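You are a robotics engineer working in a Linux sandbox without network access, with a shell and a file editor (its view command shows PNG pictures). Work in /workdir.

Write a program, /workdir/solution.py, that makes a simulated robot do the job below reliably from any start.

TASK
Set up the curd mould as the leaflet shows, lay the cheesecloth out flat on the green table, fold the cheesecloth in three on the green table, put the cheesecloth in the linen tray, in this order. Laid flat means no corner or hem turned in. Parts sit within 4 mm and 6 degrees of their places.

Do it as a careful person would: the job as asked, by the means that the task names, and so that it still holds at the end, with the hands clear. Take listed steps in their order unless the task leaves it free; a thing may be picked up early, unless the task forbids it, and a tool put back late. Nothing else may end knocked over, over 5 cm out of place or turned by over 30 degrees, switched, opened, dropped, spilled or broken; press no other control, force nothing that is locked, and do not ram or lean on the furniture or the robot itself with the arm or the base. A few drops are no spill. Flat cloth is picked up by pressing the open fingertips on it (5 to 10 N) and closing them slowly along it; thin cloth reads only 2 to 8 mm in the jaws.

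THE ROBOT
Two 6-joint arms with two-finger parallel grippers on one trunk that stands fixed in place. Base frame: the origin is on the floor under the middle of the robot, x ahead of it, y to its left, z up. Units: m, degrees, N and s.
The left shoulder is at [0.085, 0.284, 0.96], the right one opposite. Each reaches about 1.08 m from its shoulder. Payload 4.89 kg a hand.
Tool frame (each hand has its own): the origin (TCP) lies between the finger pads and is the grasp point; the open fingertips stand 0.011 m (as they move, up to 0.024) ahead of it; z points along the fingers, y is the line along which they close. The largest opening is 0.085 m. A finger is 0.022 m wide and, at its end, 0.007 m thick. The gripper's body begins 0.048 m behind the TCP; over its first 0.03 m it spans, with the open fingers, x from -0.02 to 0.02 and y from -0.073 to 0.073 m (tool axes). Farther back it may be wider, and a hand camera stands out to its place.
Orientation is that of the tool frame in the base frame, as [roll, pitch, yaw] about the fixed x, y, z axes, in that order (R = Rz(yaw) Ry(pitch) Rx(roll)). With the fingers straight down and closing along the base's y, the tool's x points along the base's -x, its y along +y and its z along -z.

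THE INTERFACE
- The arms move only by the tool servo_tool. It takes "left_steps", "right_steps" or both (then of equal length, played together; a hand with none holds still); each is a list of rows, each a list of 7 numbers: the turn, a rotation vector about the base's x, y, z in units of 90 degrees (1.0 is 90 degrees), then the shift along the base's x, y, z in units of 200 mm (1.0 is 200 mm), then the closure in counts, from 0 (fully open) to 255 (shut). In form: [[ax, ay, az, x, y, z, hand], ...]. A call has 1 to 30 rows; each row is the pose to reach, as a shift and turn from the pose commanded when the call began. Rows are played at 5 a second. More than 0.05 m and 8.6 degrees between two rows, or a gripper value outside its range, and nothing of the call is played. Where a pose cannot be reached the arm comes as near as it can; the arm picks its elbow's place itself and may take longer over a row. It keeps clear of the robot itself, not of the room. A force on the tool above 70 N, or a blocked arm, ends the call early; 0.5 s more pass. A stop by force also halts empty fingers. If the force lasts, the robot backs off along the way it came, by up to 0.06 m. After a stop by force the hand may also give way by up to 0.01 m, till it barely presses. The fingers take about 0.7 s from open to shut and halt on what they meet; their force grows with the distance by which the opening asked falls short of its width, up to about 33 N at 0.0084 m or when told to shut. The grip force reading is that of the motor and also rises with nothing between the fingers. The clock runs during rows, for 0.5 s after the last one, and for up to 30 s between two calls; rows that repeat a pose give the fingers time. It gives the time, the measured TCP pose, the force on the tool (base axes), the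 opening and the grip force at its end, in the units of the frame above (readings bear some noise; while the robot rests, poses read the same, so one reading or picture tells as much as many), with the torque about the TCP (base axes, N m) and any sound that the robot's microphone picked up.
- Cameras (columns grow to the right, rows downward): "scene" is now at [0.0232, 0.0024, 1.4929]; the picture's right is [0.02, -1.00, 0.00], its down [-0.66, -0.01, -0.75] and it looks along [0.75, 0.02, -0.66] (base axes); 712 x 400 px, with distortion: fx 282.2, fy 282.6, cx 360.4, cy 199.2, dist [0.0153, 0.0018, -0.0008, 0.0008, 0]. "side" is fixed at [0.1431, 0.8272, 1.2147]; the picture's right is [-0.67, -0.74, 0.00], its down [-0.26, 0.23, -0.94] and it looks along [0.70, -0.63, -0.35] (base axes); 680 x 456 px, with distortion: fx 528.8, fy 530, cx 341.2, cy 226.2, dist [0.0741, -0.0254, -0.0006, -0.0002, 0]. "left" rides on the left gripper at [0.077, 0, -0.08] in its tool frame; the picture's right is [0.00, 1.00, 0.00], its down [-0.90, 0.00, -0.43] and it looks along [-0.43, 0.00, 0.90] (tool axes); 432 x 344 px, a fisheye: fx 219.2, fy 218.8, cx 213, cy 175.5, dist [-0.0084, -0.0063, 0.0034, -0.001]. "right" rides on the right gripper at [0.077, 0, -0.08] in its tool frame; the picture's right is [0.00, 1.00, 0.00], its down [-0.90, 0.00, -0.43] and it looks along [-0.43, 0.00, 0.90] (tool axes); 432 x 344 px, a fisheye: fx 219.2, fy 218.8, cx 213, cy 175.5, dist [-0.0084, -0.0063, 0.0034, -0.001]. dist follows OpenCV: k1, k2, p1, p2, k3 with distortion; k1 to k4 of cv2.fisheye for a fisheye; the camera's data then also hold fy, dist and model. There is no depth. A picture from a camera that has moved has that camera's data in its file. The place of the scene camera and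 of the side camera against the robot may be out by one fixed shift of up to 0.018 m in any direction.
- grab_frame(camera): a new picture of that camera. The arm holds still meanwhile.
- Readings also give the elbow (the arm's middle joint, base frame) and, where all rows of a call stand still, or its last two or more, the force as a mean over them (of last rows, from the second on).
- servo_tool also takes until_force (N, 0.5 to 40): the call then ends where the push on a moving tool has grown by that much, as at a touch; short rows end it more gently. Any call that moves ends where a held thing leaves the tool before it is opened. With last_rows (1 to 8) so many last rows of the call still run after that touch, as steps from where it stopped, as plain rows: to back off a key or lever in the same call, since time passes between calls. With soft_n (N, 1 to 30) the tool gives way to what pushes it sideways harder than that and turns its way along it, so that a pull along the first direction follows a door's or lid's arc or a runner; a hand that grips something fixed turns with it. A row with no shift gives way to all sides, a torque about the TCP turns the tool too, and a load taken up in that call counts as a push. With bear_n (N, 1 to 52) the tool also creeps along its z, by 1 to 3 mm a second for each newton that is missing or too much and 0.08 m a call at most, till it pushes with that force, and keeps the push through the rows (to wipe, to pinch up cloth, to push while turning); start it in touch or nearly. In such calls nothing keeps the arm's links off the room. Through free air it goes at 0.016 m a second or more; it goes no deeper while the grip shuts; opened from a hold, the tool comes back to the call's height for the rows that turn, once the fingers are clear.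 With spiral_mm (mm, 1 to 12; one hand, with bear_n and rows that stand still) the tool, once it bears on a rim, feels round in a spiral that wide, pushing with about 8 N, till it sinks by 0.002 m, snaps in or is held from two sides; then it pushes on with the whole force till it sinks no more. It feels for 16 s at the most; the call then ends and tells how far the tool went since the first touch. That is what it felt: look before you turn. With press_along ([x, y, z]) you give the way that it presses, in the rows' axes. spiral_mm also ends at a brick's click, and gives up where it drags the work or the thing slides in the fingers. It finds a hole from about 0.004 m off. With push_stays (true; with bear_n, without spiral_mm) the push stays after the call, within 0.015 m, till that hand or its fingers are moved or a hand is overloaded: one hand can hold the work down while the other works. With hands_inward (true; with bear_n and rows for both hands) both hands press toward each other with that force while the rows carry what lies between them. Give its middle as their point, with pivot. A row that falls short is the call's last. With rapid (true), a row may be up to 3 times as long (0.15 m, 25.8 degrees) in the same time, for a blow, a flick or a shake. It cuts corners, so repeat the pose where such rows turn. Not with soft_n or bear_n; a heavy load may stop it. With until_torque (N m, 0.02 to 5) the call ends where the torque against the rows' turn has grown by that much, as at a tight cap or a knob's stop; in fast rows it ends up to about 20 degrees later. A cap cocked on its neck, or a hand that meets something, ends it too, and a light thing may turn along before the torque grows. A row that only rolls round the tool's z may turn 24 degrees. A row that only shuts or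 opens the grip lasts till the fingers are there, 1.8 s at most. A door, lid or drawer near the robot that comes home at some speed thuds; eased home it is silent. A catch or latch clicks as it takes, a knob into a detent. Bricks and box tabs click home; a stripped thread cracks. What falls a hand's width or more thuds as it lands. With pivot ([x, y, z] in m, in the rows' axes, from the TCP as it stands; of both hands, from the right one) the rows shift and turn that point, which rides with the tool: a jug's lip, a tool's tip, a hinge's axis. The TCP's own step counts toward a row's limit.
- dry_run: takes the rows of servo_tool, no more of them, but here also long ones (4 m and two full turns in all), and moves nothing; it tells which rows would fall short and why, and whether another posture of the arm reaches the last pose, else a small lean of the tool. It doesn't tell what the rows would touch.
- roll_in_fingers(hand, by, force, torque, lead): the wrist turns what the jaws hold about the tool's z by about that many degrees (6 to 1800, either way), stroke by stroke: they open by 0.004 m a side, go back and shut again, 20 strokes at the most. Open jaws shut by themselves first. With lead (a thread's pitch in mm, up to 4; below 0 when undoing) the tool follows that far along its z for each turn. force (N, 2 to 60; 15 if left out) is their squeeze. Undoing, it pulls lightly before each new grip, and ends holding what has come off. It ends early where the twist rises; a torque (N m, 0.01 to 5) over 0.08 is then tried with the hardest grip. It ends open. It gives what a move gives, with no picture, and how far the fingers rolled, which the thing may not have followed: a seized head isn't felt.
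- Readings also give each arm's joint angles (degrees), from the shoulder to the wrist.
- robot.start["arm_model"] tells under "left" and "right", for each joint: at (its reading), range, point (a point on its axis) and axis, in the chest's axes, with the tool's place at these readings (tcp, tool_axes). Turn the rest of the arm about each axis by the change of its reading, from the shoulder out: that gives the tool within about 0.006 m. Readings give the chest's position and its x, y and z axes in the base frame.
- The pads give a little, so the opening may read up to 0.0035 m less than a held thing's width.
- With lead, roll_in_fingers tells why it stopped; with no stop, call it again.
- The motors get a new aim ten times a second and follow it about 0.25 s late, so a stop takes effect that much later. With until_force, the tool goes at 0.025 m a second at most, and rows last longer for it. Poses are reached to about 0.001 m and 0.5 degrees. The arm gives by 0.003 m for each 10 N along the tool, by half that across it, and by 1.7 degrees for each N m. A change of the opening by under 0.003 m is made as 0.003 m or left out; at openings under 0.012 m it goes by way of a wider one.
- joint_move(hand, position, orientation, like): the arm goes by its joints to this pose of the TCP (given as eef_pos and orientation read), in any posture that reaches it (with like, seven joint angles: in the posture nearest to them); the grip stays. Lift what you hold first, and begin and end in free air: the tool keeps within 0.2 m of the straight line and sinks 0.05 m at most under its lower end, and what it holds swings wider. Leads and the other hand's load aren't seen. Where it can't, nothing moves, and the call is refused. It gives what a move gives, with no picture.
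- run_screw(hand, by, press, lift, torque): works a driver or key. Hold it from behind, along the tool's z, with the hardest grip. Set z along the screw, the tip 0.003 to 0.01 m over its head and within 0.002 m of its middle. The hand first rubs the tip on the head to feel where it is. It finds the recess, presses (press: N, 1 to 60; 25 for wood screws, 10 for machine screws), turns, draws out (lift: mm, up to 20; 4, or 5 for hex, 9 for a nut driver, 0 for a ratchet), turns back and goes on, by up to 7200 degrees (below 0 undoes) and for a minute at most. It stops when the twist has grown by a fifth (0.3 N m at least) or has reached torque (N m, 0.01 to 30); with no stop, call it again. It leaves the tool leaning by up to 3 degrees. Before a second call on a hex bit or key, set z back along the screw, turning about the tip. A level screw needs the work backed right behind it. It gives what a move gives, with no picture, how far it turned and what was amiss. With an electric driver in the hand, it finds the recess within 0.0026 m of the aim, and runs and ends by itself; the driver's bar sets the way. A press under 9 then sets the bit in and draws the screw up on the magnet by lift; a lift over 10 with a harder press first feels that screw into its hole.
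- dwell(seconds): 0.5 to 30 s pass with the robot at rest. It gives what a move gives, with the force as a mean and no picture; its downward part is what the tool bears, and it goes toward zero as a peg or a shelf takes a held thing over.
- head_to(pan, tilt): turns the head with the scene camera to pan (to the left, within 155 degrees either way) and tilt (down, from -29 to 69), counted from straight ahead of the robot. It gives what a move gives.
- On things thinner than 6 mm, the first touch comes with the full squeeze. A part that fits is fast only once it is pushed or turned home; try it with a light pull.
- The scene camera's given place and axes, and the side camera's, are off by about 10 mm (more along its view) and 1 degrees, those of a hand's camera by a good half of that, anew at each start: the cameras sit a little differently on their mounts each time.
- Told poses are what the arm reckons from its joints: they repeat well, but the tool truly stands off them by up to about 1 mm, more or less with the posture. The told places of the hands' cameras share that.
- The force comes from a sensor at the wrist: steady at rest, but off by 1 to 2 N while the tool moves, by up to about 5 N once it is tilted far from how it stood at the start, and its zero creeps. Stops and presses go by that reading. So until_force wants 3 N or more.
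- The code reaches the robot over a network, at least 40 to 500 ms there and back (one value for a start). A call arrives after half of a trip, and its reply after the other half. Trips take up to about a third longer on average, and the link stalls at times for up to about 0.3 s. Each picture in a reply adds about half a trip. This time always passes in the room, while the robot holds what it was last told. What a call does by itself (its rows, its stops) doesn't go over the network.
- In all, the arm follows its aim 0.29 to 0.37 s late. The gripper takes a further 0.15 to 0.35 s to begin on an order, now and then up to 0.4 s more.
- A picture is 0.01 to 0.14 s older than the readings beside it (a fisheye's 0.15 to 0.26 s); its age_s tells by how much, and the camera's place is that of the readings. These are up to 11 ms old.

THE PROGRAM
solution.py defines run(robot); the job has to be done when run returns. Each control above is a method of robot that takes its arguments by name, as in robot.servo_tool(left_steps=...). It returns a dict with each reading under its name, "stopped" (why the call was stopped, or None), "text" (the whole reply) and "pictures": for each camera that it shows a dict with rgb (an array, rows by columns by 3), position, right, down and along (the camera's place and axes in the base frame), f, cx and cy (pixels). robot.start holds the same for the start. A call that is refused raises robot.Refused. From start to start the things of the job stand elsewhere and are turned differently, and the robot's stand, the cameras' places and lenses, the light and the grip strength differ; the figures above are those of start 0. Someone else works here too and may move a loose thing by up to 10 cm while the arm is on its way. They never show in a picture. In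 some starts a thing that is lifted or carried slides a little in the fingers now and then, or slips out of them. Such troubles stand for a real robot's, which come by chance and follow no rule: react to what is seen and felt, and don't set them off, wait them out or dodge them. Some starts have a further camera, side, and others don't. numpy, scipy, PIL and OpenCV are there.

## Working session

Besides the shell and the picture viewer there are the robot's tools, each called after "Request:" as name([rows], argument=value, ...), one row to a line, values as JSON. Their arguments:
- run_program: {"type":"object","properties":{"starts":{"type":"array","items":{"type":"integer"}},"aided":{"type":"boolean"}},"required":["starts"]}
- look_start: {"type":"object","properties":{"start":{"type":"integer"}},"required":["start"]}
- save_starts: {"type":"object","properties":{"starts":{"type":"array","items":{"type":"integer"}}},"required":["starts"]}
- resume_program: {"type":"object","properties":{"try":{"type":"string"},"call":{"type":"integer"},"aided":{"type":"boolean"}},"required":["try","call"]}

Start 0 reads:
time_s: 0.0
left_eef_pos: [0.6839, 0.4006, 1.0569]
left_orientation: [180.0, 0.0, 180.0]
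left_wrist_force: [0.0, 0.0, 0.0]
left_moment: [0.0, 0.0, 0.0]
left_width: 0.0853
left_grip_force: 0.1
left_joint angles: [-10.6, 16.9, 0.0, 83.1, 100.0, 90.0, -10.6]
left_elbow: [0.1829, 0.436, 1.3671]
right_eef_pos: [0.5525, -0.096, 1.0244]
right_orientation: [180.0, 0.0, 179.9]
right_wrist_force: [0.0, 0.0, 0.0]
right_moment: [0.0, 0.0, 0.0]
right_width: 0.0853
right_grip_force: 0.1
right_joint angles: [20.2, 13.2, 0.0, 92.7, 106.0, 90.0, 20.3]
right_elbow: [0.149, -0.38, 1.3741]
chest position: [0.0001, 0.0001, 0.9602]
chest axes: [[1.0, 0.0, 0.0], [0.0, 1.0, 0.0], [0.0, 0.0, 1.0]]
head pan, tilt: [1.3, 41.1]
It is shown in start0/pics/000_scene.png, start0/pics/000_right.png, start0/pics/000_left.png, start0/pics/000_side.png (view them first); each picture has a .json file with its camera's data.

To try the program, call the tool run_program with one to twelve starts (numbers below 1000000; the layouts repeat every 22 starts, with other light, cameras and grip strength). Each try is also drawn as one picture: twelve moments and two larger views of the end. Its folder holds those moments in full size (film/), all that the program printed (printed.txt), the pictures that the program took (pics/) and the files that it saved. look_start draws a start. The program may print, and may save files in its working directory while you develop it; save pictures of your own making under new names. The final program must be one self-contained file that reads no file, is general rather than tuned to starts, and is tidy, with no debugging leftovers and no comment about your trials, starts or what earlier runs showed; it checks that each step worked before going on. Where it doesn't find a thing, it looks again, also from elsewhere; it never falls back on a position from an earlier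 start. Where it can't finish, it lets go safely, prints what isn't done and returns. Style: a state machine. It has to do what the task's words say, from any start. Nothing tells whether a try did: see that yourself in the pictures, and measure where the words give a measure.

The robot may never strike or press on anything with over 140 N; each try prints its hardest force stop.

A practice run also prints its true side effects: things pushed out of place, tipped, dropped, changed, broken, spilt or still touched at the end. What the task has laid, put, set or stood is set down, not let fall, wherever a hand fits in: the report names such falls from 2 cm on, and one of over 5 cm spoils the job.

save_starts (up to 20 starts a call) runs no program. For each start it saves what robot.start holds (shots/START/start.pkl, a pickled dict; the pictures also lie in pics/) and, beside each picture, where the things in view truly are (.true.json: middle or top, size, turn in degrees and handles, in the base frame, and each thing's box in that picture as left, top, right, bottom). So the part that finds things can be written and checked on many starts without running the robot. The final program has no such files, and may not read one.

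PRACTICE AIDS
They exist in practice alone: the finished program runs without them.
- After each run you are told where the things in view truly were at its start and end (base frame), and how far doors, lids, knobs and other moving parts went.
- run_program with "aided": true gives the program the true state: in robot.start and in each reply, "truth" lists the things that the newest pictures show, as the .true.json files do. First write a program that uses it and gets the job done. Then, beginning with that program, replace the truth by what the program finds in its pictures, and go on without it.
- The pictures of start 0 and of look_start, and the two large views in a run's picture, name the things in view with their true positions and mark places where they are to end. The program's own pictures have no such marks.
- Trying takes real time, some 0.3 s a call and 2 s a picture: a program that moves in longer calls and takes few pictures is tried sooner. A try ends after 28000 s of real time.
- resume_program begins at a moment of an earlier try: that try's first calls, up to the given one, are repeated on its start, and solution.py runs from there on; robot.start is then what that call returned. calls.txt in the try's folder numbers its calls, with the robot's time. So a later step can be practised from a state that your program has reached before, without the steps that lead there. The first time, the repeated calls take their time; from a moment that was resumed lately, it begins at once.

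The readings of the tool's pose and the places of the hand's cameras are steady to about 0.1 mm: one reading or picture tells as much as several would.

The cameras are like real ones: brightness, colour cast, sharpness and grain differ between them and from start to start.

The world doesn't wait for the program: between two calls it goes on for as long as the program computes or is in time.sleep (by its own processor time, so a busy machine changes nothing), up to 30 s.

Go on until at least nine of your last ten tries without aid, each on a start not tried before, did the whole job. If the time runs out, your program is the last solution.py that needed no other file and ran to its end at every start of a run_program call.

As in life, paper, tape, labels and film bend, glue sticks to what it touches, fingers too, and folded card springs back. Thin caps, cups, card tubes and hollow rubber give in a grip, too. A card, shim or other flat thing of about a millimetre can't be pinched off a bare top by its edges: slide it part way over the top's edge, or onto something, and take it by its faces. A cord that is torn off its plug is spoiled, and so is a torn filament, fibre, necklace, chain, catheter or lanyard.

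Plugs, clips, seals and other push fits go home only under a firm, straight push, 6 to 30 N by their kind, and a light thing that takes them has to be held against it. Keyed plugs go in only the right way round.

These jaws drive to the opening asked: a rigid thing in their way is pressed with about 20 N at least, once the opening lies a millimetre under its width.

```bash
cd /workdir; ls -laR . | head -50; cat start0/pics/*.json; nproc; free -g; python3 --version
```

```text
.:
total 16
drwxr-xr-x  4 agent agent 4096 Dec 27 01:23 .
drwxr-xr-x 22 root  root  4096 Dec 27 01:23 ..
drwxr-xr-x  2 agent agent 4096 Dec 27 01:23 pics
drwxr-xr-x  3 agent agent 4096 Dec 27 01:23 start0

./pics:
total 8
drwxr-xr-x 2 agent agent 4096 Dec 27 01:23 .
drwxr-xr-x 4 agent agent 4096 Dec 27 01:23 ..

./start0:
total 12
drwxr-xr-x 3 agent agent 4096 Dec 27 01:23 .
drwxr-xr-x 4 agent agent 4096 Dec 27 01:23 ..
drwxr-xr-x 2 agent agent 4096 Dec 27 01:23 pics

./start0/pics:
total 1180
drwxr-xr-x 2 agent agent   4096 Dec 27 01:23 .
drwxr-xr-x 3 agent agent   4096 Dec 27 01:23 ..
-rw-r--r-- 1 agent agent    271 Jan  1  1970 000_left.json
-rw-r--r-- 1 agent agent 192889 Jan  1  1970 000_left.png
-rw-r--r-- 1 agent agent    273 Jan  1  1970 000_right.json
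-rw-r--r-- 1 agent agent 212166 Jan  1  1970 000_right.png
-rw-r--r-- 1 agent agent    275 Jan  1  1970 000_scene.json
-rw-r--r-- 1 agent agent 375176 Jan  1  1970 000_scene.png
-rw-r--r-- 1 agent agent    277 Jan  1  1970 000_side.json
-rw-r--r-- 1 agent agent 393999 Jan  1  1970 000_side.png
{"position": [0.606, 0.4003, 1.1375], "right": [-0.0009, 1.0, 0.0009], "down": [0.9029, 0.0004, 0.4298], "along": [0.4298, 0.0013, -0.9029], "f": 219.2, "cx": 213.0, "cy": 175.5, "fy": 218.8, "dist": [-0.0084, -0.0063, 0.0034, -0.001], "model": "fisheye", "age_s": 0.181}{"position": [0.4743, -0.0959, 1.1041], "right": [0.0007, 1.0, 0.0015], "down": [0.9027, -0.0013, 0.4304], "along": [0.4304, 0.0011, -0.9027], "f": 219.2, "cx": 213.0, "cy": 175.5, "fy": 218.8, "dist": [-0.0084, -0.0063, 0.0034, -0.001], "model": "fisheye", "age_s": 0.193}{"position": [0.0232, 0.0024, 1.4929], "right": [0.0221, -0.9998, 0.0], "down": [-0.6576, -0.0145, -0.7532], "along": [0.753, 0.0166, -0.6578], "f": 282.2, "cx": 360.4, "cy": 199.2, "fy": 282.6, "dist": [0.0153, 0.0018, -0.0008, 0.0008, 0], "model": "radial", "age_s": 0.039}{"position": [0.1431, 0.8272, 1.2147], "right": [-0.6684, -0.7438, 0.0], "down": [-0.2596, 0.2333, -0.9371], "along": [0.697, -0.6264, -0.349], "f": 528.8, "cx": 341.2, "cy": 226.2, "fy": 530.0, "dist": [0.0741, -0.0254, -0.0006, -0.0002, 0], "model": "radial", "age_s": 0.114}2
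               total        used        free      shared  buff/cache   available
Mem:               3           0           3           0           0           3
Swap:              0           0           0
Python 3.13.15
```

View /workdir/start0/pics/000_scene.png

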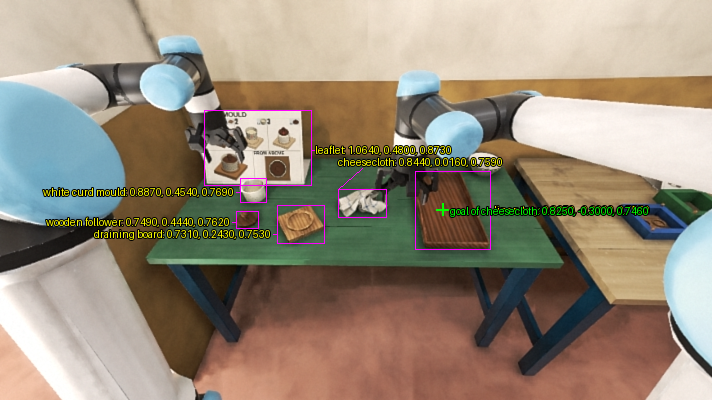

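View /workdir/start0/pics/000_right.png

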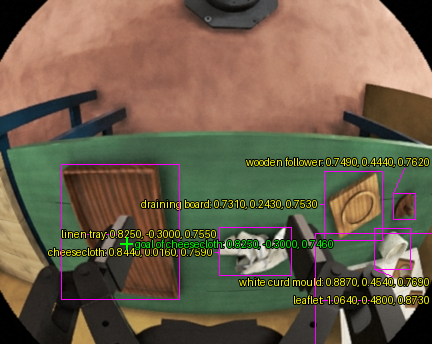

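View /workdir/start0/pics/000_left.png

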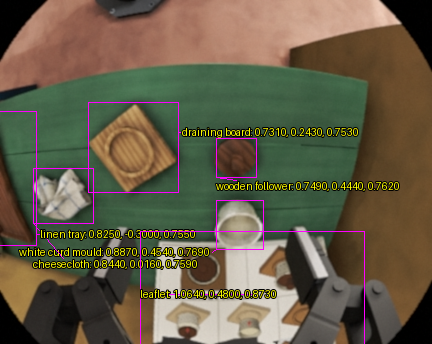

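View /workdir/start0/pics/000_side.png

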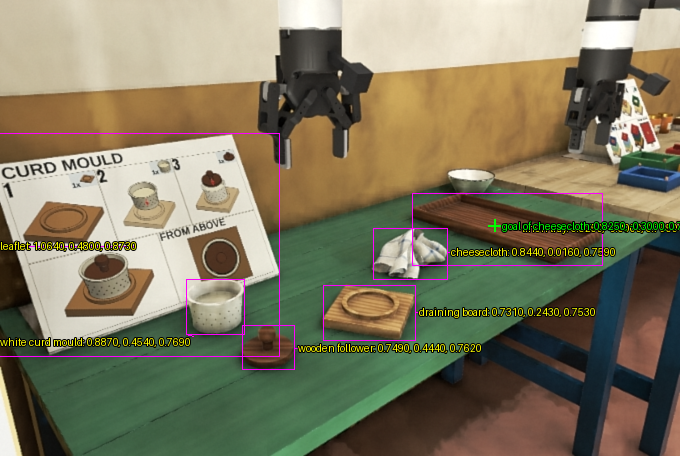

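Request:
save_starts(starts=[0,1,2,3,4,5,6,7,8,9,10,11,12,13,14,15,16,17,18,19])

```text
shots/0: start.pkl, pics/000_scene.true.json, pics/000_right.true.json, pics/000_left.true.json, pics/000_side.true.json
shots/1: start.pkl, pics/000_scene.true.json, pics/000_right.true.json, pics/000_left.true.json, pics/000_side.true.json
shots/2: start.pkl, pics/000_scene.true.json, pics/000_right.true.json, pics/000_left.true.json, pics/000_side.true.json
shots/3: start.pkl, pics/000_scene.true.json, pics/000_right.true.json, pics/000_left.true.json, pics/000_side.true.json
shots/4: start.pkl, pics/000_scene.true.json, pics/000_right.true.json, pics/000_left.true.json, pics/000_side.true.json
shots/5: start.pkl, pics/000_scene.true.json, pics/000_right.true.json, pics/000_left.true.json, pics/000_side.true.json
shots/6: start.pkl, pics/000_scene.true.json, pics/000_right.true.json, pics/000_left.true.json, pics/000_side.true.json
shots/7: start.pkl, pics/000_scene.true.json, pics/000_right.true.json, pics/000_left.true.json, pics/000_side.true.json
shots/8: start.pkl, pics/000_scene.true.json, pics/000_right.true.json, pics/000_left.true.json, pics/000_side.true.json
shots/9: start.pkl, pics/000_scene.true.json, pics/000_right.true.json, pics/000_left.true.json, pics/000_side.true.json
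shots/10: start.pkl, pics/000_scene.true.json, pics/000_right.true.json, pics/000_left.true.json, pics/000_side.true.json
shots/11: start.pkl, pics/000_scene.true.json, pics/000_right.true.json, pics/000_left.true.json, pics/000_side.true.json
shots/12: start.pkl, pics/000_scene.true.json, pics/000_right.true.json, pics/000_left.true.json, pics/000_side.true.json
shots/13: start.pkl, pics/000_scene.true.json, pics/000_right.true.json, pics/000_left.true.json, pics/000_side.true.json
shots/14: start.pkl, pics/000_scene.true.json, pics/000_right.true.json, pics/000_left.true.json, pics/000_side.true.json
shots/15: start.pkl, pics/000_scene.true.json, pics/000_right.true.json, pics/000_left.true.json, pics/000_side.true.json
shots/16: start.pkl, pics/000_scene.true.json, pics/000_right.true.json, pics/000_left.true.json, pics/000_side.true.json
shots/17: start.pkl, pics/000_scene.true.json, pics/000_right.true.json, pics/000_left.true.json, pics/000_side.true.json
shots/18: start.pkl, pics/000_scene.true.json, pics/000_right.true.json, pics/000_left.true.json, pics/000_side.true.json
shots/19: start.pkl, pics/000_scene.true.json, pics/000_right.true.json, pics/000_left.true.json, pics/000_side.true.json
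```

```bash
cd /workdir; ls shots shots/0 shots/0/pics; cat shots/0/pics/*scene.true.json; python3 -c "
import pickle
d=pickle.load(open('shots/0/start.pkl','rb'))
for k,v in d.items():
    if k=='pictures':
        for c,p in v.items(): print(c,{a:(b if a!='rgb' else b.shape) for a,b in p.items()})
    else: print(k,repr(v))
"; pip list 2>/dev/null
```

```text
shots:
0
1
10
11
12
13
14
15
16
17
18
19
2
3
4
5
6
7
8
9

shots/0:
pics
start.pkl

shots/0/pics:
000_left.json
000_left.png
000_left.true.json
000_right.json
000_right.png
000_right.true.json
000_scene.json
000_scene.png
000_scene.true.json
000_side.json
000_side.png
000_side.true.json
{"time_s": 0.0, "things": [{"name": "draining board", "centre": [0.731, 0.243, 0.753], "size": [0.132, 0.132, 0.026], "yaw": 31.0, "tilt": 0, "foot_top_z": [0.74, 0.766], "box": [277, 205, 324, 243]}, {"name": "white curd mould", "centre": [0.887, 0.454, 0.769], "size": [0.094, 0.094, 0.058], "yaw": -78.0, "tilt": 0, "foot_top_z": [0.74, 0.798], "box": [240, 178, 266, 202]}, {"name": "wooden follower", "centre": [0.749, 0.444, 0.762], "size": [0.077, 0.077, 0.045], "yaw": -129.0, "tilt": 0, "foot_top_z": [0.74, 0.785], "box": [236, 211, 258, 228]}, {"name": "cheesecloth", "centre": [0.844, 0.016, 0.759], "corners": [[0.856, 0.113, 0.741], [0.769, 0.075, 0.743], [0.82, -0.076, 0.75], [0.902, -0.023, 0.748]], "top_z": 0.798, "own_corners": [[0.807, -0.012, 0.741], [0.858, -0.083, 0.742], [0.817, 0.095, 0.758], [0.823, 0.095, 0.741]], "lies_open": 0.19, "box": [338, 189, 386, 217]}, {"name": "green table", "top": [0.875, 0.05, 0.74], "size": [1.34, 0.59], "yaw": -90.0}, {"name": "cheese tray", "top": [0.825, -0.3, 0.746], "size": [0.194, 0.384], "yaw": -90.0}, {"name": "linen tray", "centre": [0.825, -0.3, 0.755], "size": [0.21, 0.4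, 0.03], "yaw": -90.0, "tilt": 0, "foot_top_z": [0.74, 0.77], "box": [415, 171, 490, 249]}, {"name": "leaflet", "centre": [1.064, 0.48, 0.873], "size": [0.42, 0.193, 0.265], "yaw": -90.0, "tilt": 0, "foot_top_z": [0.74, 1.005], "box": [204, 110, 311, 185]}]}stopped None
text 'time_s: 0.0\nleft_eef_pos: [0.6839, 0.4006, 1.0569]\nleft_orientation: [180.0, 0.0, 180.0]\nleft_wrist_force: [0.0, 0.0, 0.0]\nleft_moment: [0.0, 0.0, 0.0]\nleft_width: 0.0853\nleft_grip_force: 0.1\nleft_joint angles: [-10.6, 16.9, 0.0, 83.1, 100.0, 90.0, -10.6]\nleft_elbow: [0.1829, 0.436, 1.3671]\nright_eef_pos: [0.5525, -0.096, 1.0244]\nright_orientation: [180.0, 0.0, 179.9]\nright_wrist_force: [0.0, 0.0, 0.0]\nright_moment: [0.0, 0.0, 0.0]\nright_width: 0.0853\nright_grip_force: 0.1\nright_joint angles: [20.2, 13.2, 0.0, 92.7, 106.0, 90.0, 20.3]\nright_elbow: [0.149, -0.38, 1.3741]\nchest position: [0.0001, 0.0001, 0.9602]\nchest axes: [[1.0, 0.0, 0.0], [0.0, 1.0, 0.0], [0.0, 0.0, 1.0]]\nhead pan, tilt: [1.3, 41.1]'
time_s 0.0
left_eef_pos [0.6839, 0.4006, 1.0569]
left_orientation [180.0, 0.0, 180.0]
left_wrist_force [0.0, 0.0, 0.0]
left_moment [0.0, 0.0, 0.0]
left_width 0.0853
left_grip_force 0.1
left_joint angles [-10.6, 16.9, 0.0, 83.1, 100.0, 90.0, -10.6]
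left_elbow [0.1829, 0.436, 1.3671]
right_eef_pos [0.5525, -0.096, 1.0244]
right_orientation [180.0, 0.0, 179.9]
right_wrist_force [0.0, 0.0, 0.0]
right_moment [0.0, 0.0, 0.0]
right_width 0.0853
right_grip_force 0.1
right_joint angles [20.2, 13.2, 0.0, 92.7, 106.0, 90.0, 20.3]
right_elbow [0.149, -0.38, 1.3741]
chest position [0.0001, 0.0001, 0.9602]
chest axes [[1.0, 0.0, 0.0], [0.0, 1.0, 0.0], [0.0, 0.0, 1.0]]
head pan, tilt [1.3, 41.1]
scene {'position': array([0.0232, 0.0024, 1.4929]), 'right': array([ 0.0221, -0.9998,  0.    ]), 'down': array([-0.6576, -0.0145, -0.7532]), 'along': array([ 0.753 ,  0.0166, -0.6578]), 'f': 282.2, 'cx': 360.4, 'cy': 199.2, 'fy': 282.6, 'dist': array([ 0.0153,  0.0018, -0.0008,  0.0008,  0.    ]), 'model': 'radial', 'age_s': 0.039, 'rgb': (400, 712, 3)}
right {'position': array([ 0.4743, -0.0959,  1.1041]), 'right': array([7.0e-04, 1.0e+00, 1.5e-03]), 'down': array([ 0.9027, -0.0013,  0.4304]), 'along': array([ 0.4304,  0.0011, -0.9027]), 'f': 219.2, 'cx': 213.0, 'cy': 175.5, 'fy': 218.8, 'dist': array([-0.0084, -0.0063,  0.0034, -0.001 ]), 'model': 'fisheye', 'age_s': 0.193, 'rgb': (344, 432, 3)}
left {'position': array([0.606 , 0.4003, 1.1375]), 'right': array([-9.e-04,  1.e+00,  9.e-04]), 'down': array([9.029e-01, 4.000e-04, 4.298e-01]), 'along': array([ 0.4298,  0.0013, -0.9029]), 'f': 219.2, 'cx': 213.0, 'cy': 175.5, 'fy': 218.8, 'dist': array([-0.0084, -0.0063,  0.0034, -0.001 ]), 'model': 'fisheye', 'age_s': 0.181, 'rgb': (344, 432, 3)}
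side {'position': array([0.1431, 0.8272, 1.2147]), 'right': array([-0.6684, -0.7438,  0.    ]), 'down': array([-0.2596,  0.2333, -0.9371]), 'along': array([ 0.697 , -0.6264, -0.349 ]), 'f': 528.8, 'cx': 341.2, 'cy': 226.2, 'fy': 530.0, 'dist': array([ 0.0741, -0.0254, -0.0006, -0.0002,  0.    ]), 'model': 'radial', 'age_s': 0.114, 'rgb': (456, 680, 3)}
arm_model {'left': {'at': [-10.61, 16.89, 0.0, 83.08, 99.97, 89.99, -10.61], 'range': [[-170.0, 170.0], [-95.0, 112.0], [0.0, 0.0], [2.0, 164.0], [-66.0, 273.0], [-170.0, 170.0], [-175.0, 175.0]], 'point': [[0.06, 0.42, 0.0], [0.0854, 0.2844, 0.0], [0.0854, 0.2844, 0.0], [0.1826, 0.4359, 0.4067], [0.5621, 0.507, 0.3388], [0.5855, 0.3821, 0.3388], [0.6838, 0.4005, 0.2388]], 'axis': [[0.0, 0.0, -1.0], [-0.1842, 0.9829, 0.0], [0.0, 0.0, 0.0], [-0.1842, 0.9829, 0.0], [0.1842, -0.9829, 0.0], [0.9829, 0.1842, 0.0001], [-0.0001, 0.0001, 1.0]], 'slides': [False, False, False, False, False, False, False], 'tcp': [0.6838, 0.4005, 0.0968], 'tool_axes': [[-1.0, -0.0001, -0.0001], [-0.0001, 1.0, -0.0001], [0.0001, -0.0001, -1.0]]}, 'right': {'at': [20.22, 13.18, 0.0, 92.72, 105.96, 89.99, 20.32], 'range': [[-170.0, 170.0], [-95.0, 112.0], [0.0, 0.0], [2.0, 164.0], [-66.0, 273.0], [-170.0, 170.0], [-175.0, 175.0]], 'point': [[0.06, -0.42, 0.0], [0.0123, -0.2905, 0.0], [0.0123, -0.2905, 0.0], [0.1485, -0.3799, 0.4138], [0.5023, -0.2496, 0.3063], [0.4584, -0.1304, 0.3063], [0.5523, -0.0958, 0.2064]], 'axis': [[0.0, 0.0, 1.0], [-0.3457, 0.9383, 0.0], [0.0, 0.0, 0.0], [-0.3457, 0.9383, 0.0], [0.3457, -0.9383, 0.0], [-0.9383, -0.3457, -0.0008], [0.0007, 0.0004, -1.0]], 'slides': [False, False, False, False, False, False, False], 'tcp': [0.5524, -0.0958, 0.0644], 'tool_axes': [[-1.0, 0.0017, -0.0007], [0.0017, 1.0, 0.0004], [0.0007, 0.0004, -1.0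]]}}
```

```bash
cd /workdir; pip list 2>/dev/null; python3 -c "
import json,glob
for s in range(20):
    th={}
    for f in glob.glob(f'shots/{s}/pics/*.true.json'):
        for t in json.load(open(f))['things']: th[t['name']]=t
    print('---',s)
    for n,t in th.items():
        print('  ',n,{k:v for k,v in t.items() if k not in('name','box','corners','tilt','foot_top_z')})
"
```

```text
--- 0
   draining board {'centre': [0.731, 0.243, 0.753], 'size': [0.132, 0.132, 0.026], 'yaw': 31.0}
   white curd mould {'centre': [0.887, 0.454, 0.769], 'size': [0.094, 0.094, 0.058], 'yaw': -78.0}
   wooden follower {'centre': [0.749, 0.444, 0.762], 'size': [0.077, 0.077, 0.045], 'yaw': -129.0}
   cheesecloth {'centre': [0.844, 0.016, 0.759], 'top_z': 0.798, 'own_corners': [[0.807, -0.012, 0.741], [0.858, -0.083, 0.742], [0.817, 0.095, 0.758], [0.823, 0.095, 0.741]], 'lies_open': 0.19}
   green table {'top': [0.875, 0.05, 0.74], 'size': [1.34, 0.59], 'yaw': -90.0}
   cheese tray {'top': [0.825, -0.3, 0.746], 'size': [0.194, 0.384], 'yaw': -90.0}
   linen tray {'centre': [0.825, -0.3, 0.755], 'size': [0.21, 0.4, 0.03], 'yaw': -90.0}
   leaflet {'centre': [1.064, 0.48, 0.873], 'size': [0.42, 0.193, 0.265], 'yaw': -90.0}
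--- 1
   draining board {'centre': [0.782, 0.137, 0.753], 'size': [0.132, 0.132, 0.026], 'yaw': 11.0}
   white curd mould {'centre': [0.85, 0.415, 0.769], 'size': [0.094, 0.094, 0.058], 'yaw': -65.0}
   wooden follower {'centre': [0.67, 0.398, 0.762], 'size': [0.077, 0.077, 0.045], 'yaw': -133.0}
   cheesecloth {'centre': [0.842, -0.098, 0.765], 'top_z': 0.817, 'own_corners': [[0.838, -0.041, 0.744], [0.825, -0.167, 0.742], [0.78, -0.096, 0.745], [0.864, -0.019, 0.741]], 'lies_open': 0.17}
   cheese tray {'top': [0.825, -0.45, 0.746], 'size': [0.194, 0.384], 'yaw': -90.0}
--- 2
   draining board {'centre': [0.836, 0.204, 0.753], 'size': [0.132, 0.132, 0.026], 'yaw': 157.0}
   white curd mould {'centre': [0.814, 0.483, 0.769], 'size': [0.094, 0.094, 0.058], 'yaw': -85.0}
   wooden follower {'centre': [0.728, 0.359, 0.762], 'size': [0.077, 0.077, 0.045], 'yaw': 10.0}
   cheesecloth {'centre': [0.866, -0.111, 0.763], 'top_z': 0.81, 'own_corners': [[0.818, -0.105, 0.741], [0.893, -0.189, 0.744], [0.837, -0.107, 0.785], [0.871, -0.017, 0.741]], 'lies_open': 0.18}
   green table {'top': [0.875, -0.05, 0.74], 'size': [1.34, 0.59], 'yaw': -90.0}
   cheese tray {'top': [0.825, -0.4, 0.746], 'size': [0.194, 0.384], 'yaw': -90.0}
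--- 3
   draining board {'centre': [0.822, 0.184, 0.753], 'size': [0.132, 0.132, 0.026], 'yaw': 149.0}
   white curd mould {'centre': [0.838, 0.501, 0.769], 'size': [0.094, 0.094, 0.058], 'yaw': 128.0}
   wooden follower {'centre': [0.851, 0.351, 0.762], 'size': [0.077, 0.077, 0.045], 'yaw': 136.0}
   cheesecloth {'centre': [0.88, -0.06, 0.767], 'top_z': 0.816, 'own_corners': [[0.822, -0.033, 0.746], [0.853, -0.125, 0.741], [0.807, -0.036, 0.767], [0.928, 0.02, 0.741]], 'lies_open': 0.18}
   green table {'top': [0.875, -0.05, 0.74], 'size': [1.34, 0.59], 'yaw': -90.0}
   cheese tray {'top': [0.825, -0.4, 0.746], 'size': [0.194, 0.384], 'yaw': -90.0}
   leaflet {'centre': [1.043, 0.362, 0.873], 'size': [0.42, 0.193, 0.265], 'yaw': -89.0}
--- 4
   draining board {'centre': [0.828, 0.323, 0.753], 'size': [0.132, 0.132, 0.026], 'yaw': -127.0}
   white curd mould {'centre': [0.892, 0.504, 0.769], 'size': [0.094, 0.094, 0.058], 'yaw': 167.0}
   wooden follower {'centre': [0.745, 0.538, 0.762], 'size': [0.077, 0.077, 0.045], 'yaw': 129.0}
   cheesecloth {'centre': [0.856, 0.017, 0.767], 'top_z': 0.815, 'own_corners': [[0.807, 0.03, 0.741], [0.848, -0.06, 0.742], [0.791, -0.009, 0.766], [0.813, 0.089, 0.742]], 'lies_open': 0.19}
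   green table {'top': [0.875, 0.05, 0.74], 'size': [1.34, 0.59], 'yaw': -90.0}
   cheese tray {'top': [0.825, -0.3, 0.746], 'size': [0.194, 0.384], 'yaw': -90.0}
   linen tray {'centre': [0.825, -0.3, 0.755], 'size': [0.21, 0.4, 0.03], 'yaw': -90.0}
--- 5
   draining board {'centre': [0.855, 0.275, 0.753], 'size': [0.132, 0.132, 0.026], 'yaw': -90.0}
   white curd mould {'centre': [0.823, 0.419, 0.769], 'size': [0.094, 0.094, 0.058], 'yaw': 2.0}
   wooden follower {'centre': [0.686, 0.178, 0.762], 'size': [0.077, 0.077, 0.045], 'yaw': 131.0}
   cheesecloth {'centre': [0.798, 0.008, 0.762], 'top_z': 0.801, 'own_corners': [[0.741, 0.0, 0.746], [0.82, -0.087, 0.741], [0.773, 0.079, 0.784], [0.753, 0.078, 0.741]], 'lies_open': 0.22}
   green table {'top': [0.875, 0.0, 0.74], 'size': [1.34, 0.59], 'yaw': -90.0}
   cheese tray {'top': [0.825, -0.35, 0.746], 'size': [0.194, 0.384], 'yaw': -90.0}
--- 6
   draining board {'centre': [0.82, 0.232, 0.753], 'size': [0.132, 0.132, 0.026], 'yaw': 97.0}
   white curd mould {'centre': [0.868, 0.405, 0.769], 'size': [0.094, 0.094, 0.058], 'yaw': 63.0}
   wooden follower {'centre': [0.722, 0.391, 0.762], 'size': [0.077, 0.077, 0.045], 'yaw': 154.0}
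   cheesecloth {'centre': [0.903, -0.052, 0.77], 'top_z': 0.824, 'own_corners': [[0.861, -0.022, 0.741], [0.869, -0.131, 0.741], [0.837, -0.041, 0.765], [0.945, 0.034, 0.74]], 'lies_open': 0.19}
   green table {'top': [0.875, 0.0, 0.74], 'size': [1.34, 0.59], 'yaw': -90.0}
   cheese tray {'top': [0.825, -0.35, 0.746], 'size': [0.194, 0.384], 'yaw': -90.0}
   linen tray {'centre': [0.825, -0.35, 0.755], 'size': [0.21, 0.4, 0.03], 'yaw': -90.0}
--- 7
   draining board {'centre': [0.801, 0.2, 0.753], 'size': [0.132, 0.132, 0.026], 'yaw': 104.0}
   white curd mould {'centre': [0.894, 0.427, 0.769], 'size': [0.094, 0.094, 0.058], 'yaw': -74.0}
   wooden follower {'centre': [0.703, 0.457, 0.762], 'size': [0.077, 0.077, 0.045], 'yaw': -18.0}
   cheesecloth {'centre': [0.809, -0.016, 0.765], 'top_z': 0.802, 'own_corners': [[0.764, 0.0, 0.741], [0.803, -0.107, 0.741], [0.758, 0.011, 0.766], [0.833, 0.073, 0.741]], 'lies_open': 0.17}
   cheese tray {'top': [0.825, -0.35, 0.746], 'size': [0.194, 0.384], 'yaw': -90.0}
   linen tray {'centre': [0.825, -0.35, 0.755], 'size': [0.21, 0.4, 0.03], 'yaw': -90.0}
--- 8
   draining board {'centre': [0.773, 0.402, 0.753], 'size': [0.132, 0.132, 0.026], 'yaw': 50.0}
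   white curd mould {'centre': [0.832, 0.68, 0.769], 'size': [0.094, 0.094, 0.058], 'yaw': -151.0}
   wooden follower {'centre': [0.691, 0.604, 0.762], 'size': [0.077, 0.077, 0.045], 'yaw': -159.0}
   cheesecloth {'centre': [0.807, 0.15, 0.766], 'top_z': 0.821, 'own_corners': [[0.764, 0.149, 0.75], [0.845, 0.08, 0.741], [0.748, 0.16, 0.762], [0.753, 0.228, 0.741]], 'lies_open': 0.17}
   green table {'top': [0.875, 0.2, 0.74], 'size': [1.34, 0.59], 'yaw': -90.0}
   cheese tray {'top': [0.825, -0.15, 0.746], 'size': [0.194, 0.384], 'yaw': -90.0}
   linen tray {'centre': [0.825, -0.15, 0.755], 'size': [0.21, 0.4, 0.03], 'yaw': -90.0}
--- 9
   draining board {'centre': [0.734, 0.157, 0.753], 'size': [0.132, 0.132, 0.026], 'yaw': 156.0}
   white curd mould {'centre': [0.868, 0.35, 0.769], 'size': [0.094, 0.094, 0.058], 'yaw': -110.0}
   wooden follower {'centre': [0.68, 0.341, 0.762], 'size': [0.077, 0.077, 0.045], 'yaw': 108.0}
   cheesecloth {'centre': [0.815, -0.152, 0.762], 'top_z': 0.803, 'own_corners': [[0.777, -0.109, 0.741], [0.793, -0.23, 0.741], [0.79, -0.097, 0.766], [0.82, -0.076, 0.742]], 'lies_open': 0.17}
   green table {'top': [0.875, -0.1, 0.74], 'size': [1.34, 0.59], 'yaw': -90.0}
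   cheese tray {'top': [0.825, -0.45, 0.746], 'size': [0.194, 0.384], 'yaw': -90.0}
   linen tray {'centre': [0.825, -0.45, 0.755], 'size': [0.21, 0.4, 0.03], 'yaw': -90.0}
--- 10
   draining board {'centre': [0.76, 0.181, 0.753], 'size': [0.132, 0.132, 0.026], 'yaw': 87.0}
   white curd mould {'centre': [0.833, 0.452, 0.769], 'size': [0.094, 0.094, 0.058], 'yaw': 98.0}
   wooden follower {'centre': [0.691, 0.371, 0.762], 'size': [0.077, 0.077, 0.045], 'yaw': 96.0}
   cheesecloth {'centre': [0.851, 0.013, 0.765], 'top_z': 0.813, 'own_corners': [[0.804, 0.02, 0.743], [0.867, -0.08, 0.743], [0.795, 0.008, 0.757], [0.838, 0.106, 0.741]], 'lies_open': 0.18}
   green table {'top': [0.875, 0.0, 0.74], 'size': [1.34, 0.59], 'yaw': -90.0}
   cheese tray {'top': [0.825, -0.35, 0.746], 'size': [0.194, 0.384], 'yaw': -90.0}
   linen tray {'centre': [0.825, -0.35, 0.755], 'size': [0.21, 0.4, 0.03], 'yaw': -90.0}
--- 11
   draining board {'centre': [0.745, 0.308, 0.753], 'size': [0.132, 0.132, 0.026], 'yaw': -97.0}
   white curd mould {'centre': [0.862, 0.515, 0.769], 'size': [0.094, 0.094, 0.058], 'yaw': -90.0}
   wooden follower {'centre': [0.689, 0.489, 0.762], 'size': [0.077, 0.077, 0.045], 'yaw': 34.0}
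   cheesecloth {'centre': [0.908, 0.031, 0.766], 'top_z': 0.82, 'own_corners': [[0.875, 0.059, 0.741], [0.913, -0.052, 0.741], [0.851, 0.03, 0.749], [0.899, 0.14, 0.741]], 'lies_open': 0.18}
   green table {'top': [0.875, 0.05, 0.74], 'size': [1.34, 0.59], 'yaw': -90.0}
   cheese tray {'top': [0.825, -0.3, 0.746], 'size': [0.194, 0.384], 'yaw': -90.0}
   linen tray {'centre': [0.825, -0.3, 0.755], 'size': [0.21, 0.4, 0.03], 'yaw': -90.0}
--- 12
   draining board {'centre': [0.868, 0.191, 0.753], 'size': [0.132, 0.132, 0.026], 'yaw': 169.0}
   white curd mould {'centre': [0.681, 0.229, 0.769], 'size': [0.094, 0.094, 0.058], 'yaw': -74.0}
   wooden follower {'centre': [0.771, 0.368, 0.762], 'size': [0.077, 0.077, 0.045], 'yaw': -155.0}
   cheesecloth {'centre': [0.822, -0.112, 0.758], 'top_z': 0.797, 'own_corners': [[0.761, -0.142, 0.741], [0.81, -0.218, 0.741], [0.831, -0.026, 0.761], [0.809, -0.027, 0.741]], 'lies_open': 0.22}
   green table {'top': [0.875, -0.1, 0.74], 'size': [1.34, 0.59], 'yaw': -90.0}
   cheese tray {'top': [0.825, -0.45, 0.746], 'size': [0.194, 0.384], 'yaw': -90.0}
--- 13
   draining board {'centre': [0.794, 0.133, 0.753], 'size': [0.132, 0.132, 0.026], 'yaw': -101.0}
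   white curd mould {'centre': [0.809, 0.364, 0.769], 'size': [0.094, 0.094, 0.058], 'yaw': -175.0}
   wooden follower {'centre': [0.688, 0.355, 0.762], 'size': [0.077, 0.077, 0.045], 'yaw': -35.0}
   cheesecloth {'centre': [0.89, -0.047, 0.767], 'top_z': 0.815, 'own_corners': [[0.836, -0.02, 0.741], [0.879, -0.123, 0.741], [0.845, -0.081, 0.786], [0.883, 0.05, 0.741]], 'lies_open': 0.19}
   green table {'top': [0.875, -0.1, 0.74], 'size': [1.34, 0.59], 'yaw': -90.0}
   cheese tray {'top': [0.825, -0.45, 0.746], 'size': [0.194, 0.384], 'yaw': -90.0}
   linen tray {'centre': [0.825, -0.45, 0.755], 'size': [0.21, 0.4, 0.03], 'yaw': -90.0}
--- 14
   draining board {'centre': [0.721, 0.244, 0.753], 'size': [0.132, 0.132, 0.026], 'yaw': 109.0}
   white curd mould {'centre': [0.881, 0.366, 0.769], 'size': [0.094, 0.094, 0.058], 'yaw': 167.0}
   wooden follower {'centre': [0.658, 0.414, 0.762], 'size': [0.077, 0.077, 0.045], 'yaw': 109.0}
   cheesecloth {'centre': [0.857, 0.0, 0.759], 'top_z': 0.8, 'own_corners': [[0.801, -0.007, 0.741], [0.882, -0.084, 0.741], [0.875, 0.108, 0.746], [0.814, 0.073, 0.741]], 'lies_open': 0.23}
   green table {'top': [0.875, 0.0, 0.74], 'size': [1.34, 0.59], 'yaw': -90.0}
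   cheese tray {'top': [0.825, -0.35, 0.746], 'size': [0.194, 0.384], 'yaw': -90.0}
   linen tray {'centre': [0.825, -0.35, 0.755], 'size': [0.21, 0.4, 0.03], 'yaw': -90.0}
--- 15
   draining board {'centre': [0.806, 0.179, 0.753], 'size': [0.132, 0.132, 0.026], 'yaw': -15.0}
   white curd mould {'centre': [0.856, 0.431, 0.769], 'size': [0.094, 0.094, 0.058], 'yaw': 173.0}
   wooden follower {'centre': [0.707, 0.385, 0.762], 'size': [0.077, 0.077, 0.045], 'yaw': -94.0}
   cheesecloth {'centre': [0.842, -0.088, 0.764], 'top_z': 0.809, 'own_corners': [[0.789, -0.104, 0.741], [0.857, -0.169, 0.744], [0.784, -0.119, 0.77], [0.845, 0.001, 0.741]], 'lies_open': 0.2}
   green table {'top': [0.875, -0.05, 0.74], 'size': [1.34, 0.59], 'yaw': -90.0}
   cheese tray {'top': [0.825, -0.4, 0.746], 'size': [0.194, 0.384], 'yaw': -90.0}
   linen tray {'centre': [0.825, -0.4, 0.755], 'size': [0.21, 0.4, 0.03], 'yaw': -90.0}
--- 16
   draining board {'centre': [0.841, 0.338, 0.753], 'size': [0.132, 0.132, 0.026], 'yaw': 3.0}
   white curd mould {'centre': [0.839, 0.562, 0.769], 'size': [0.094, 0.094, 0.058], 'yaw': -177.0}
   wooden follower {'centre': [0.673, 0.376, 0.762], 'size': [0.077, 0.077, 0.045], 'yaw': -171.0}
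   cheesecloth {'centre': [0.765, 0.104, 0.765], 'top_z': 0.807, 'own_corners': [[0.706, 0.093, 0.741], [0.773, 0.017, 0.748], [0.717, 0.082, 0.784], [0.783, 0.181, 0.741]], 'lies_open': 0.19}
   cheese tray {'top': [0.825, -0.25, 0.746], 'size': [0.194, 0.384], 'yaw': -90.0}
   linen tray {'centre': [0.825, -0.25, 0.755], 'size': [0.21, 0.4, 0.03], 'yaw': -90.0}
--- 17
   draining board {'centre': [0.798, 0.134, 0.753], 'size': [0.132, 0.132, 0.026], 'yaw': -90.0}
   white curd mould {'centre': [0.865, 0.333, 0.769], 'size': [0.094, 0.094, 0.058], 'yaw': -95.0}
   wooden follower {'centre': [0.74, 0.416, 0.762], 'size': [0.077, 0.077, 0.045], 'yaw': 6.0}
   cheesecloth {'centre': [0.833, -0.132, 0.764], 'top_z': 0.804, 'own_corners': [[0.779, -0.15, 0.741], [0.848, -0.217, 0.742], [0.791, -0.166, 0.78], [0.823, -0.036, 0.741]], 'lies_open': 0.2}
   green table {'top': [0.875, -0.1, 0.74], 'size': [1.34, 0.59], 'yaw': -90.0}
   cheese tray {'top': [0.825, -0.45, 0.746], 'size': [0.194, 0.384], 'yaw': -90.0}
--- 18
   draining board {'centre': [0.783, 0.132, 0.753], 'size': [0.132, 0.132, 0.026], 'yaw': 96.0}
   white curd mould {'centre': [0.869, 0.338, 0.769], 'size': [0.094, 0.094, 0.058], 'yaw': -97.0}
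   wooden follower {'centre': [0.742, 0.317, 0.762], 'size': [0.077, 0.077, 0.045], 'yaw': -46.0}
   cheesecloth {'centre': [0.873, -0.1, 0.764], 'top_z': 0.814, 'own_corners': [[0.84, -0.074, 0.741], [0.857, -0.18, 0.742], [0.776, -0.09, 0.741], [0.924, 0.001, 0.741]], 'lies_open': 0.2}
   green table {'top': [0.875, -0.05, 0.74], 'size': [1.34, 0.59], 'yaw': -90.0}
   cheese tray {'top': [0.825, -0.4, 0.746], 'size': [0.194, 0.384], 'yaw': -90.0}
   linen tray {'centre': [0.825, -0.4, 0.755], 'size': [0.21, 0.4, 0.03], 'yaw': -90.0}
--- 19
   draining board {'centre': [0.834, 0.163, 0.753], 'size': [0.132, 0.132, 0.026], 'yaw': -82.0}
   white curd mould {'centre': [0.824, 0.439, 0.769], 'size': [0.094, 0.094, 0.058], 'yaw': 77.0}
   wooden follower {'centre': [0.683, 0.345, 0.762], 'size': [0.077, 0.077, 0.045], 'yaw': 118.0}
   cheesecloth {'centre': [0.818, -0.101, 0.764], 'top_z': 0.806, 'own_corners': [[0.765, -0.089, 0.741], [0.817, -0.182, 0.741], [0.765, -0.113, 0.775], [0.819, -0.005, 0.741]], 'lies_open': 0.17}
   green table {'top': [0.875, -0.1, 0.74], 'size': [1.34, 0.59], 'yaw': -90.0}
   cheese tray {'top': [0.825, -0.45, 0.746], 'size': [0.194, 0.384], 'yaw': -90.0}
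   linen tray {'centre': [0.825, -0.45, 0.755], 'size': [0.21, 0.4, 0.03], 'yaw': -90.0}
   leaflet {'centre': [1.051, 0.348, 0.873], 'size': [0.42, 0.193, 0.265], 'yaw': -91.0}
```

```bash
cd /workdir; mkdir -p v; python3 -c "
import cv2,numpy as np
for k in range(2):
    ims=[cv2.imread(f'shots/{s}/pics/000_scene.png') for s in range(k*10,k*10+10)]
    ims=[i[60:330,60:680] for i in ims]
    cv2.imwrite(f'v/scenes{k}.png',np.vstack([np.hstack(ims[i:i+2]) for i in range(0,10,2)]))
"
```

```text
(no output)
```

View /workdir/v/scenes0.png

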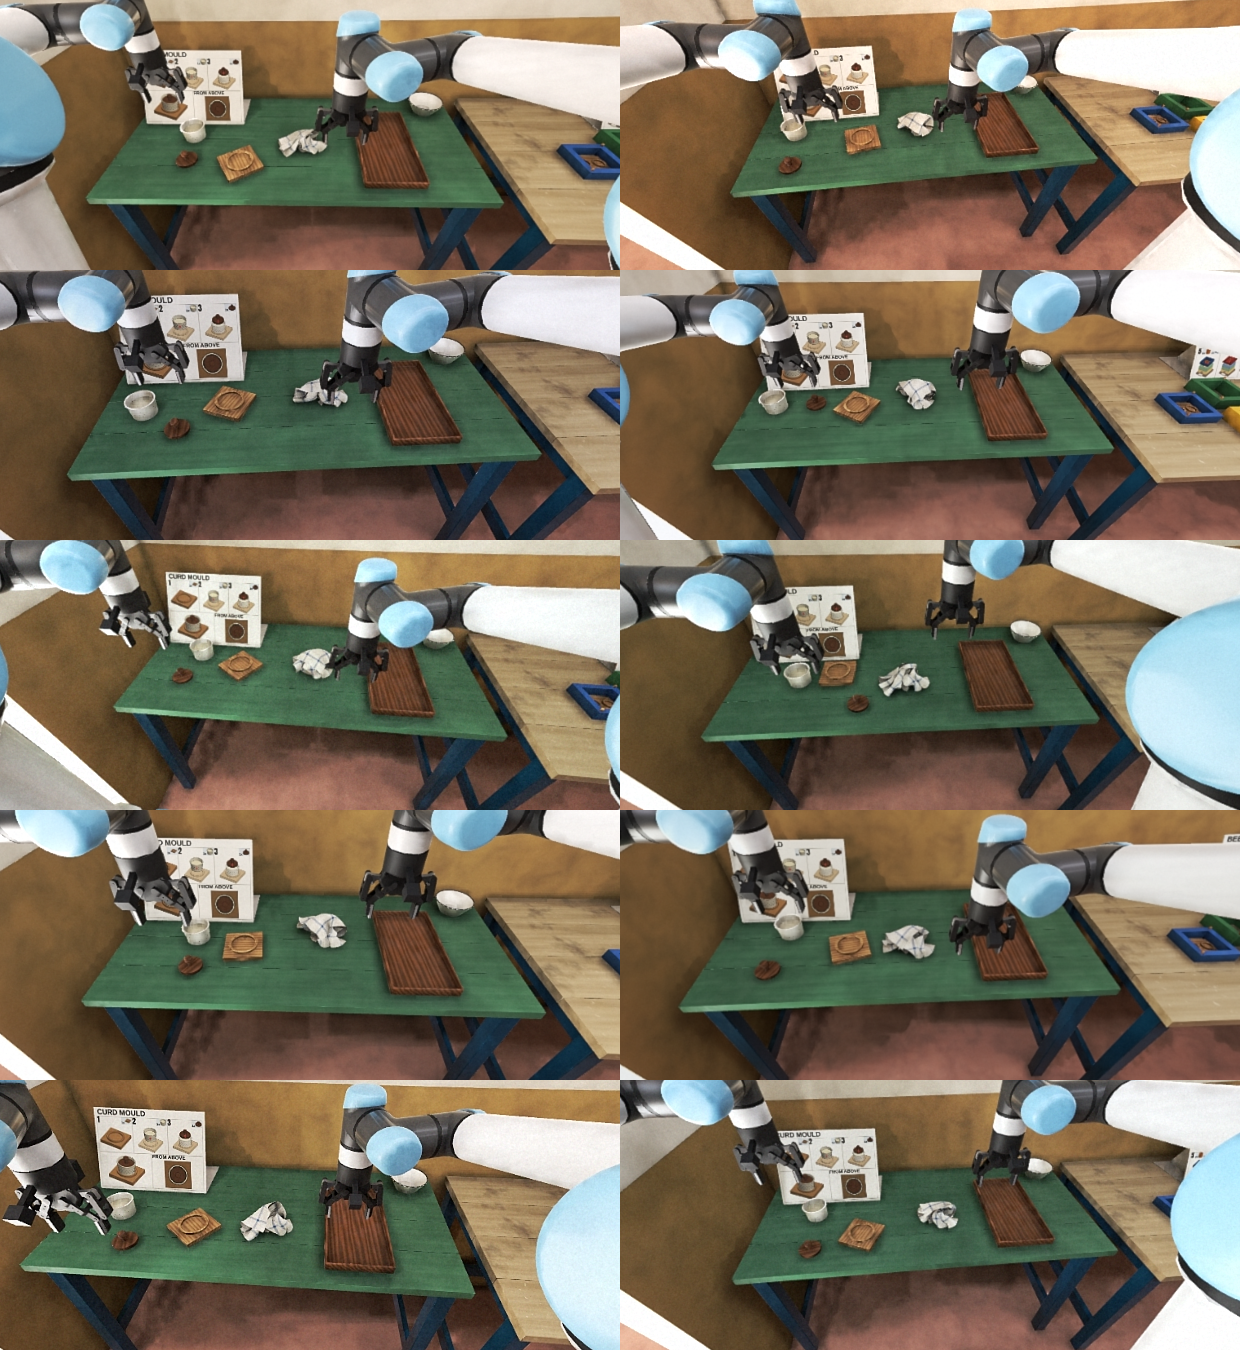

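View /workdir/v/scenes1.png

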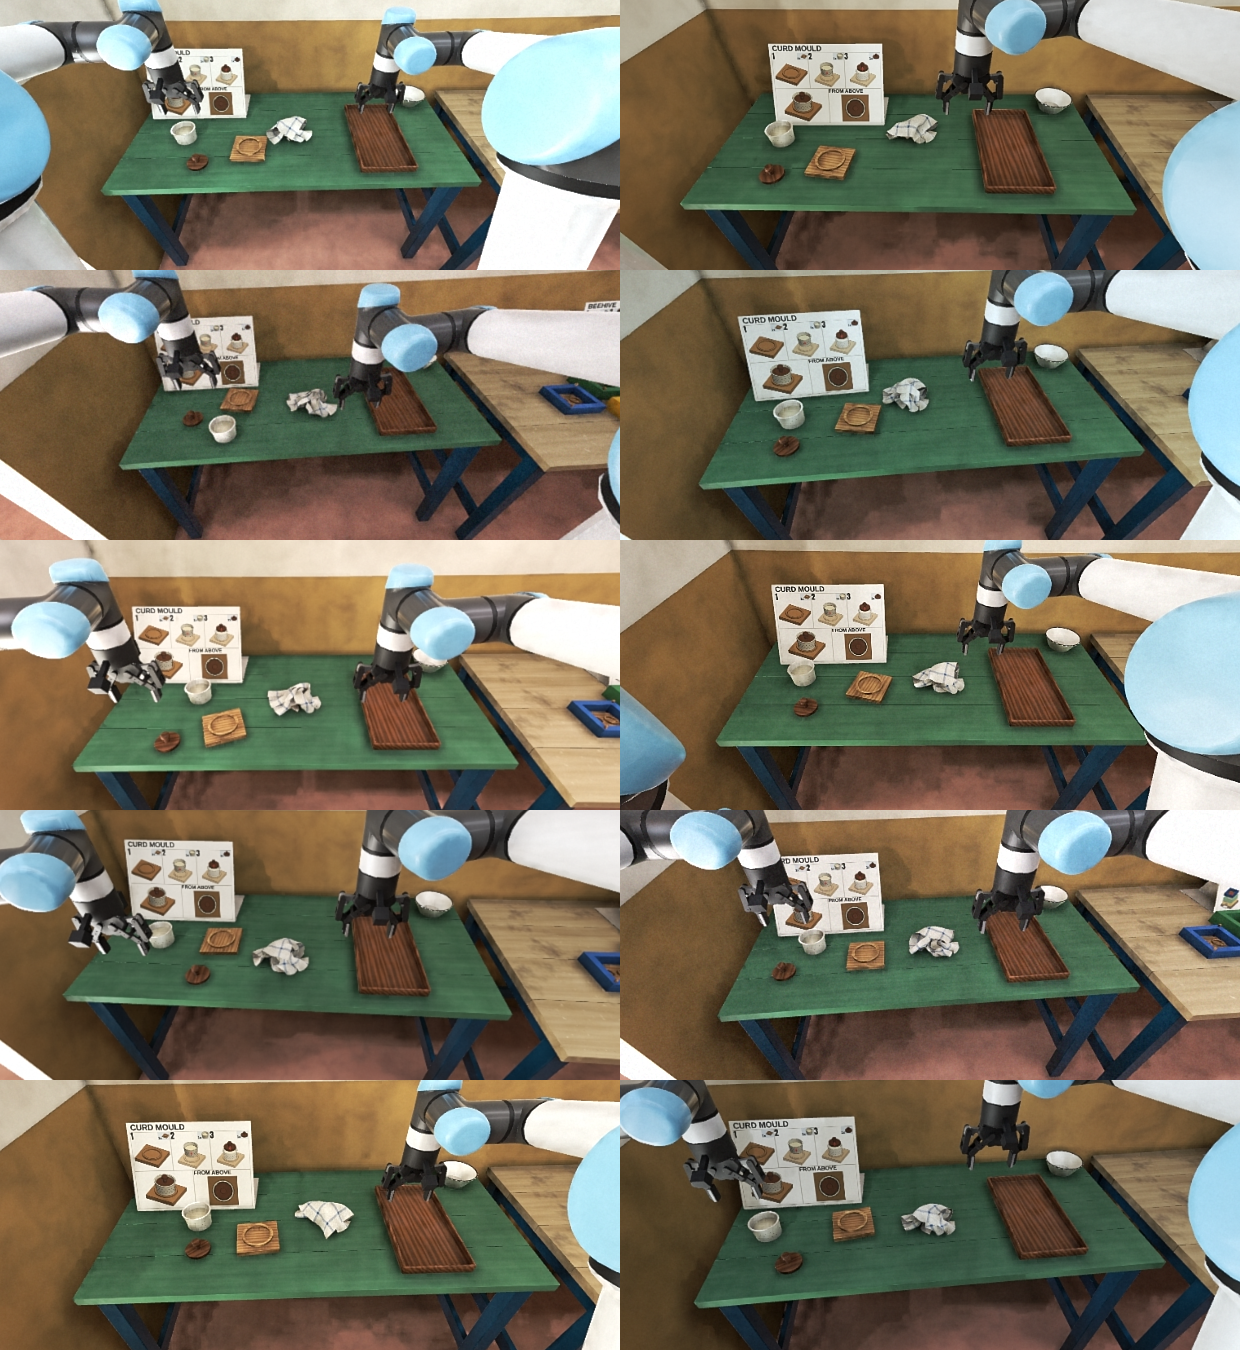

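```bash
cd /workdir; python3 -c "
import cv2,numpy as np,json
ims=[]
for s in range(20):
    t=[t for t in json.load(open(f'shots/{s}/pics/000_side.true.json'))['things'] if t['name']=='cheesecloth']
    im=cv2.imread(f'shots/{s}/pics/000_side.png')
    if not t: continue
    b=t[0]['box'];cx=(b[0]+b[2])//2;cy=(b[1]+b[3])//2
    ims.append(cv2.resize(cv2.getRectSubPix(im,(110,80),(cx,cy)),None,fx=3,fy=3,interpolation=cv2.INTER_CUBIC))
while len(ims)%4: ims.append(ims[0]*0)
cv2.imwrite('v/cl.png',np.vstack([np.hstack(ims[i:i+4]) for i in range(0,len(ims),4)]))
im=cv2.imread('shots/0/pics/000_side.png')
cv2.imwrite('v/lf.png',cv2.resize(im[120:380,0:430],None,fx=3,fy=3,interpolation=cv2.INTER_CUBIC))
"; python3 -c "
import numpy,scipy,cv2,PIL;print(numpy.__version__,scipy.__version__,cv2.__version__)"; python3 -c "import mujoco"; python3 -c "import torch"; python3 -c "import numba"; which gcc g++ cc clang; python3 -c "import matplotlib"
```

```text
2.3.5 1.16.1 4.12.0Traceback (most recent call last):
  File "<string>", line 1, in <module>
    import torch
ModuleNotFoundError: No module named 'torch'
Traceback (most recent call last):
  File "<string>", line 1, in <module>
    import numba
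ModuleNotFoundError: No module named 'numba'
which: no gcc in (/usr/local/sbin:/usr/local/bin:/usr/sbin:/usr/bin:/sbin:/bin)
which: no g++ in (/usr/local/sbin:/usr/local/bin:/usr/sbin:/usr/bin:/sbin:/bin)
which: no cc in (/usr/local/sbin:/usr/local/bin:/usr/sbin:/usr/bin:/sbin:/bin)
which: no clang in (/usr/local/sbin:/usr/local/bin:/usr/sbin:/usr/bin:/sbin:/bin)
Traceback (most recent call last):
  File "<string>", line 1, in <module>
    import matplotlib
ModuleNotFoundError: No module named 'matplotlib'
```

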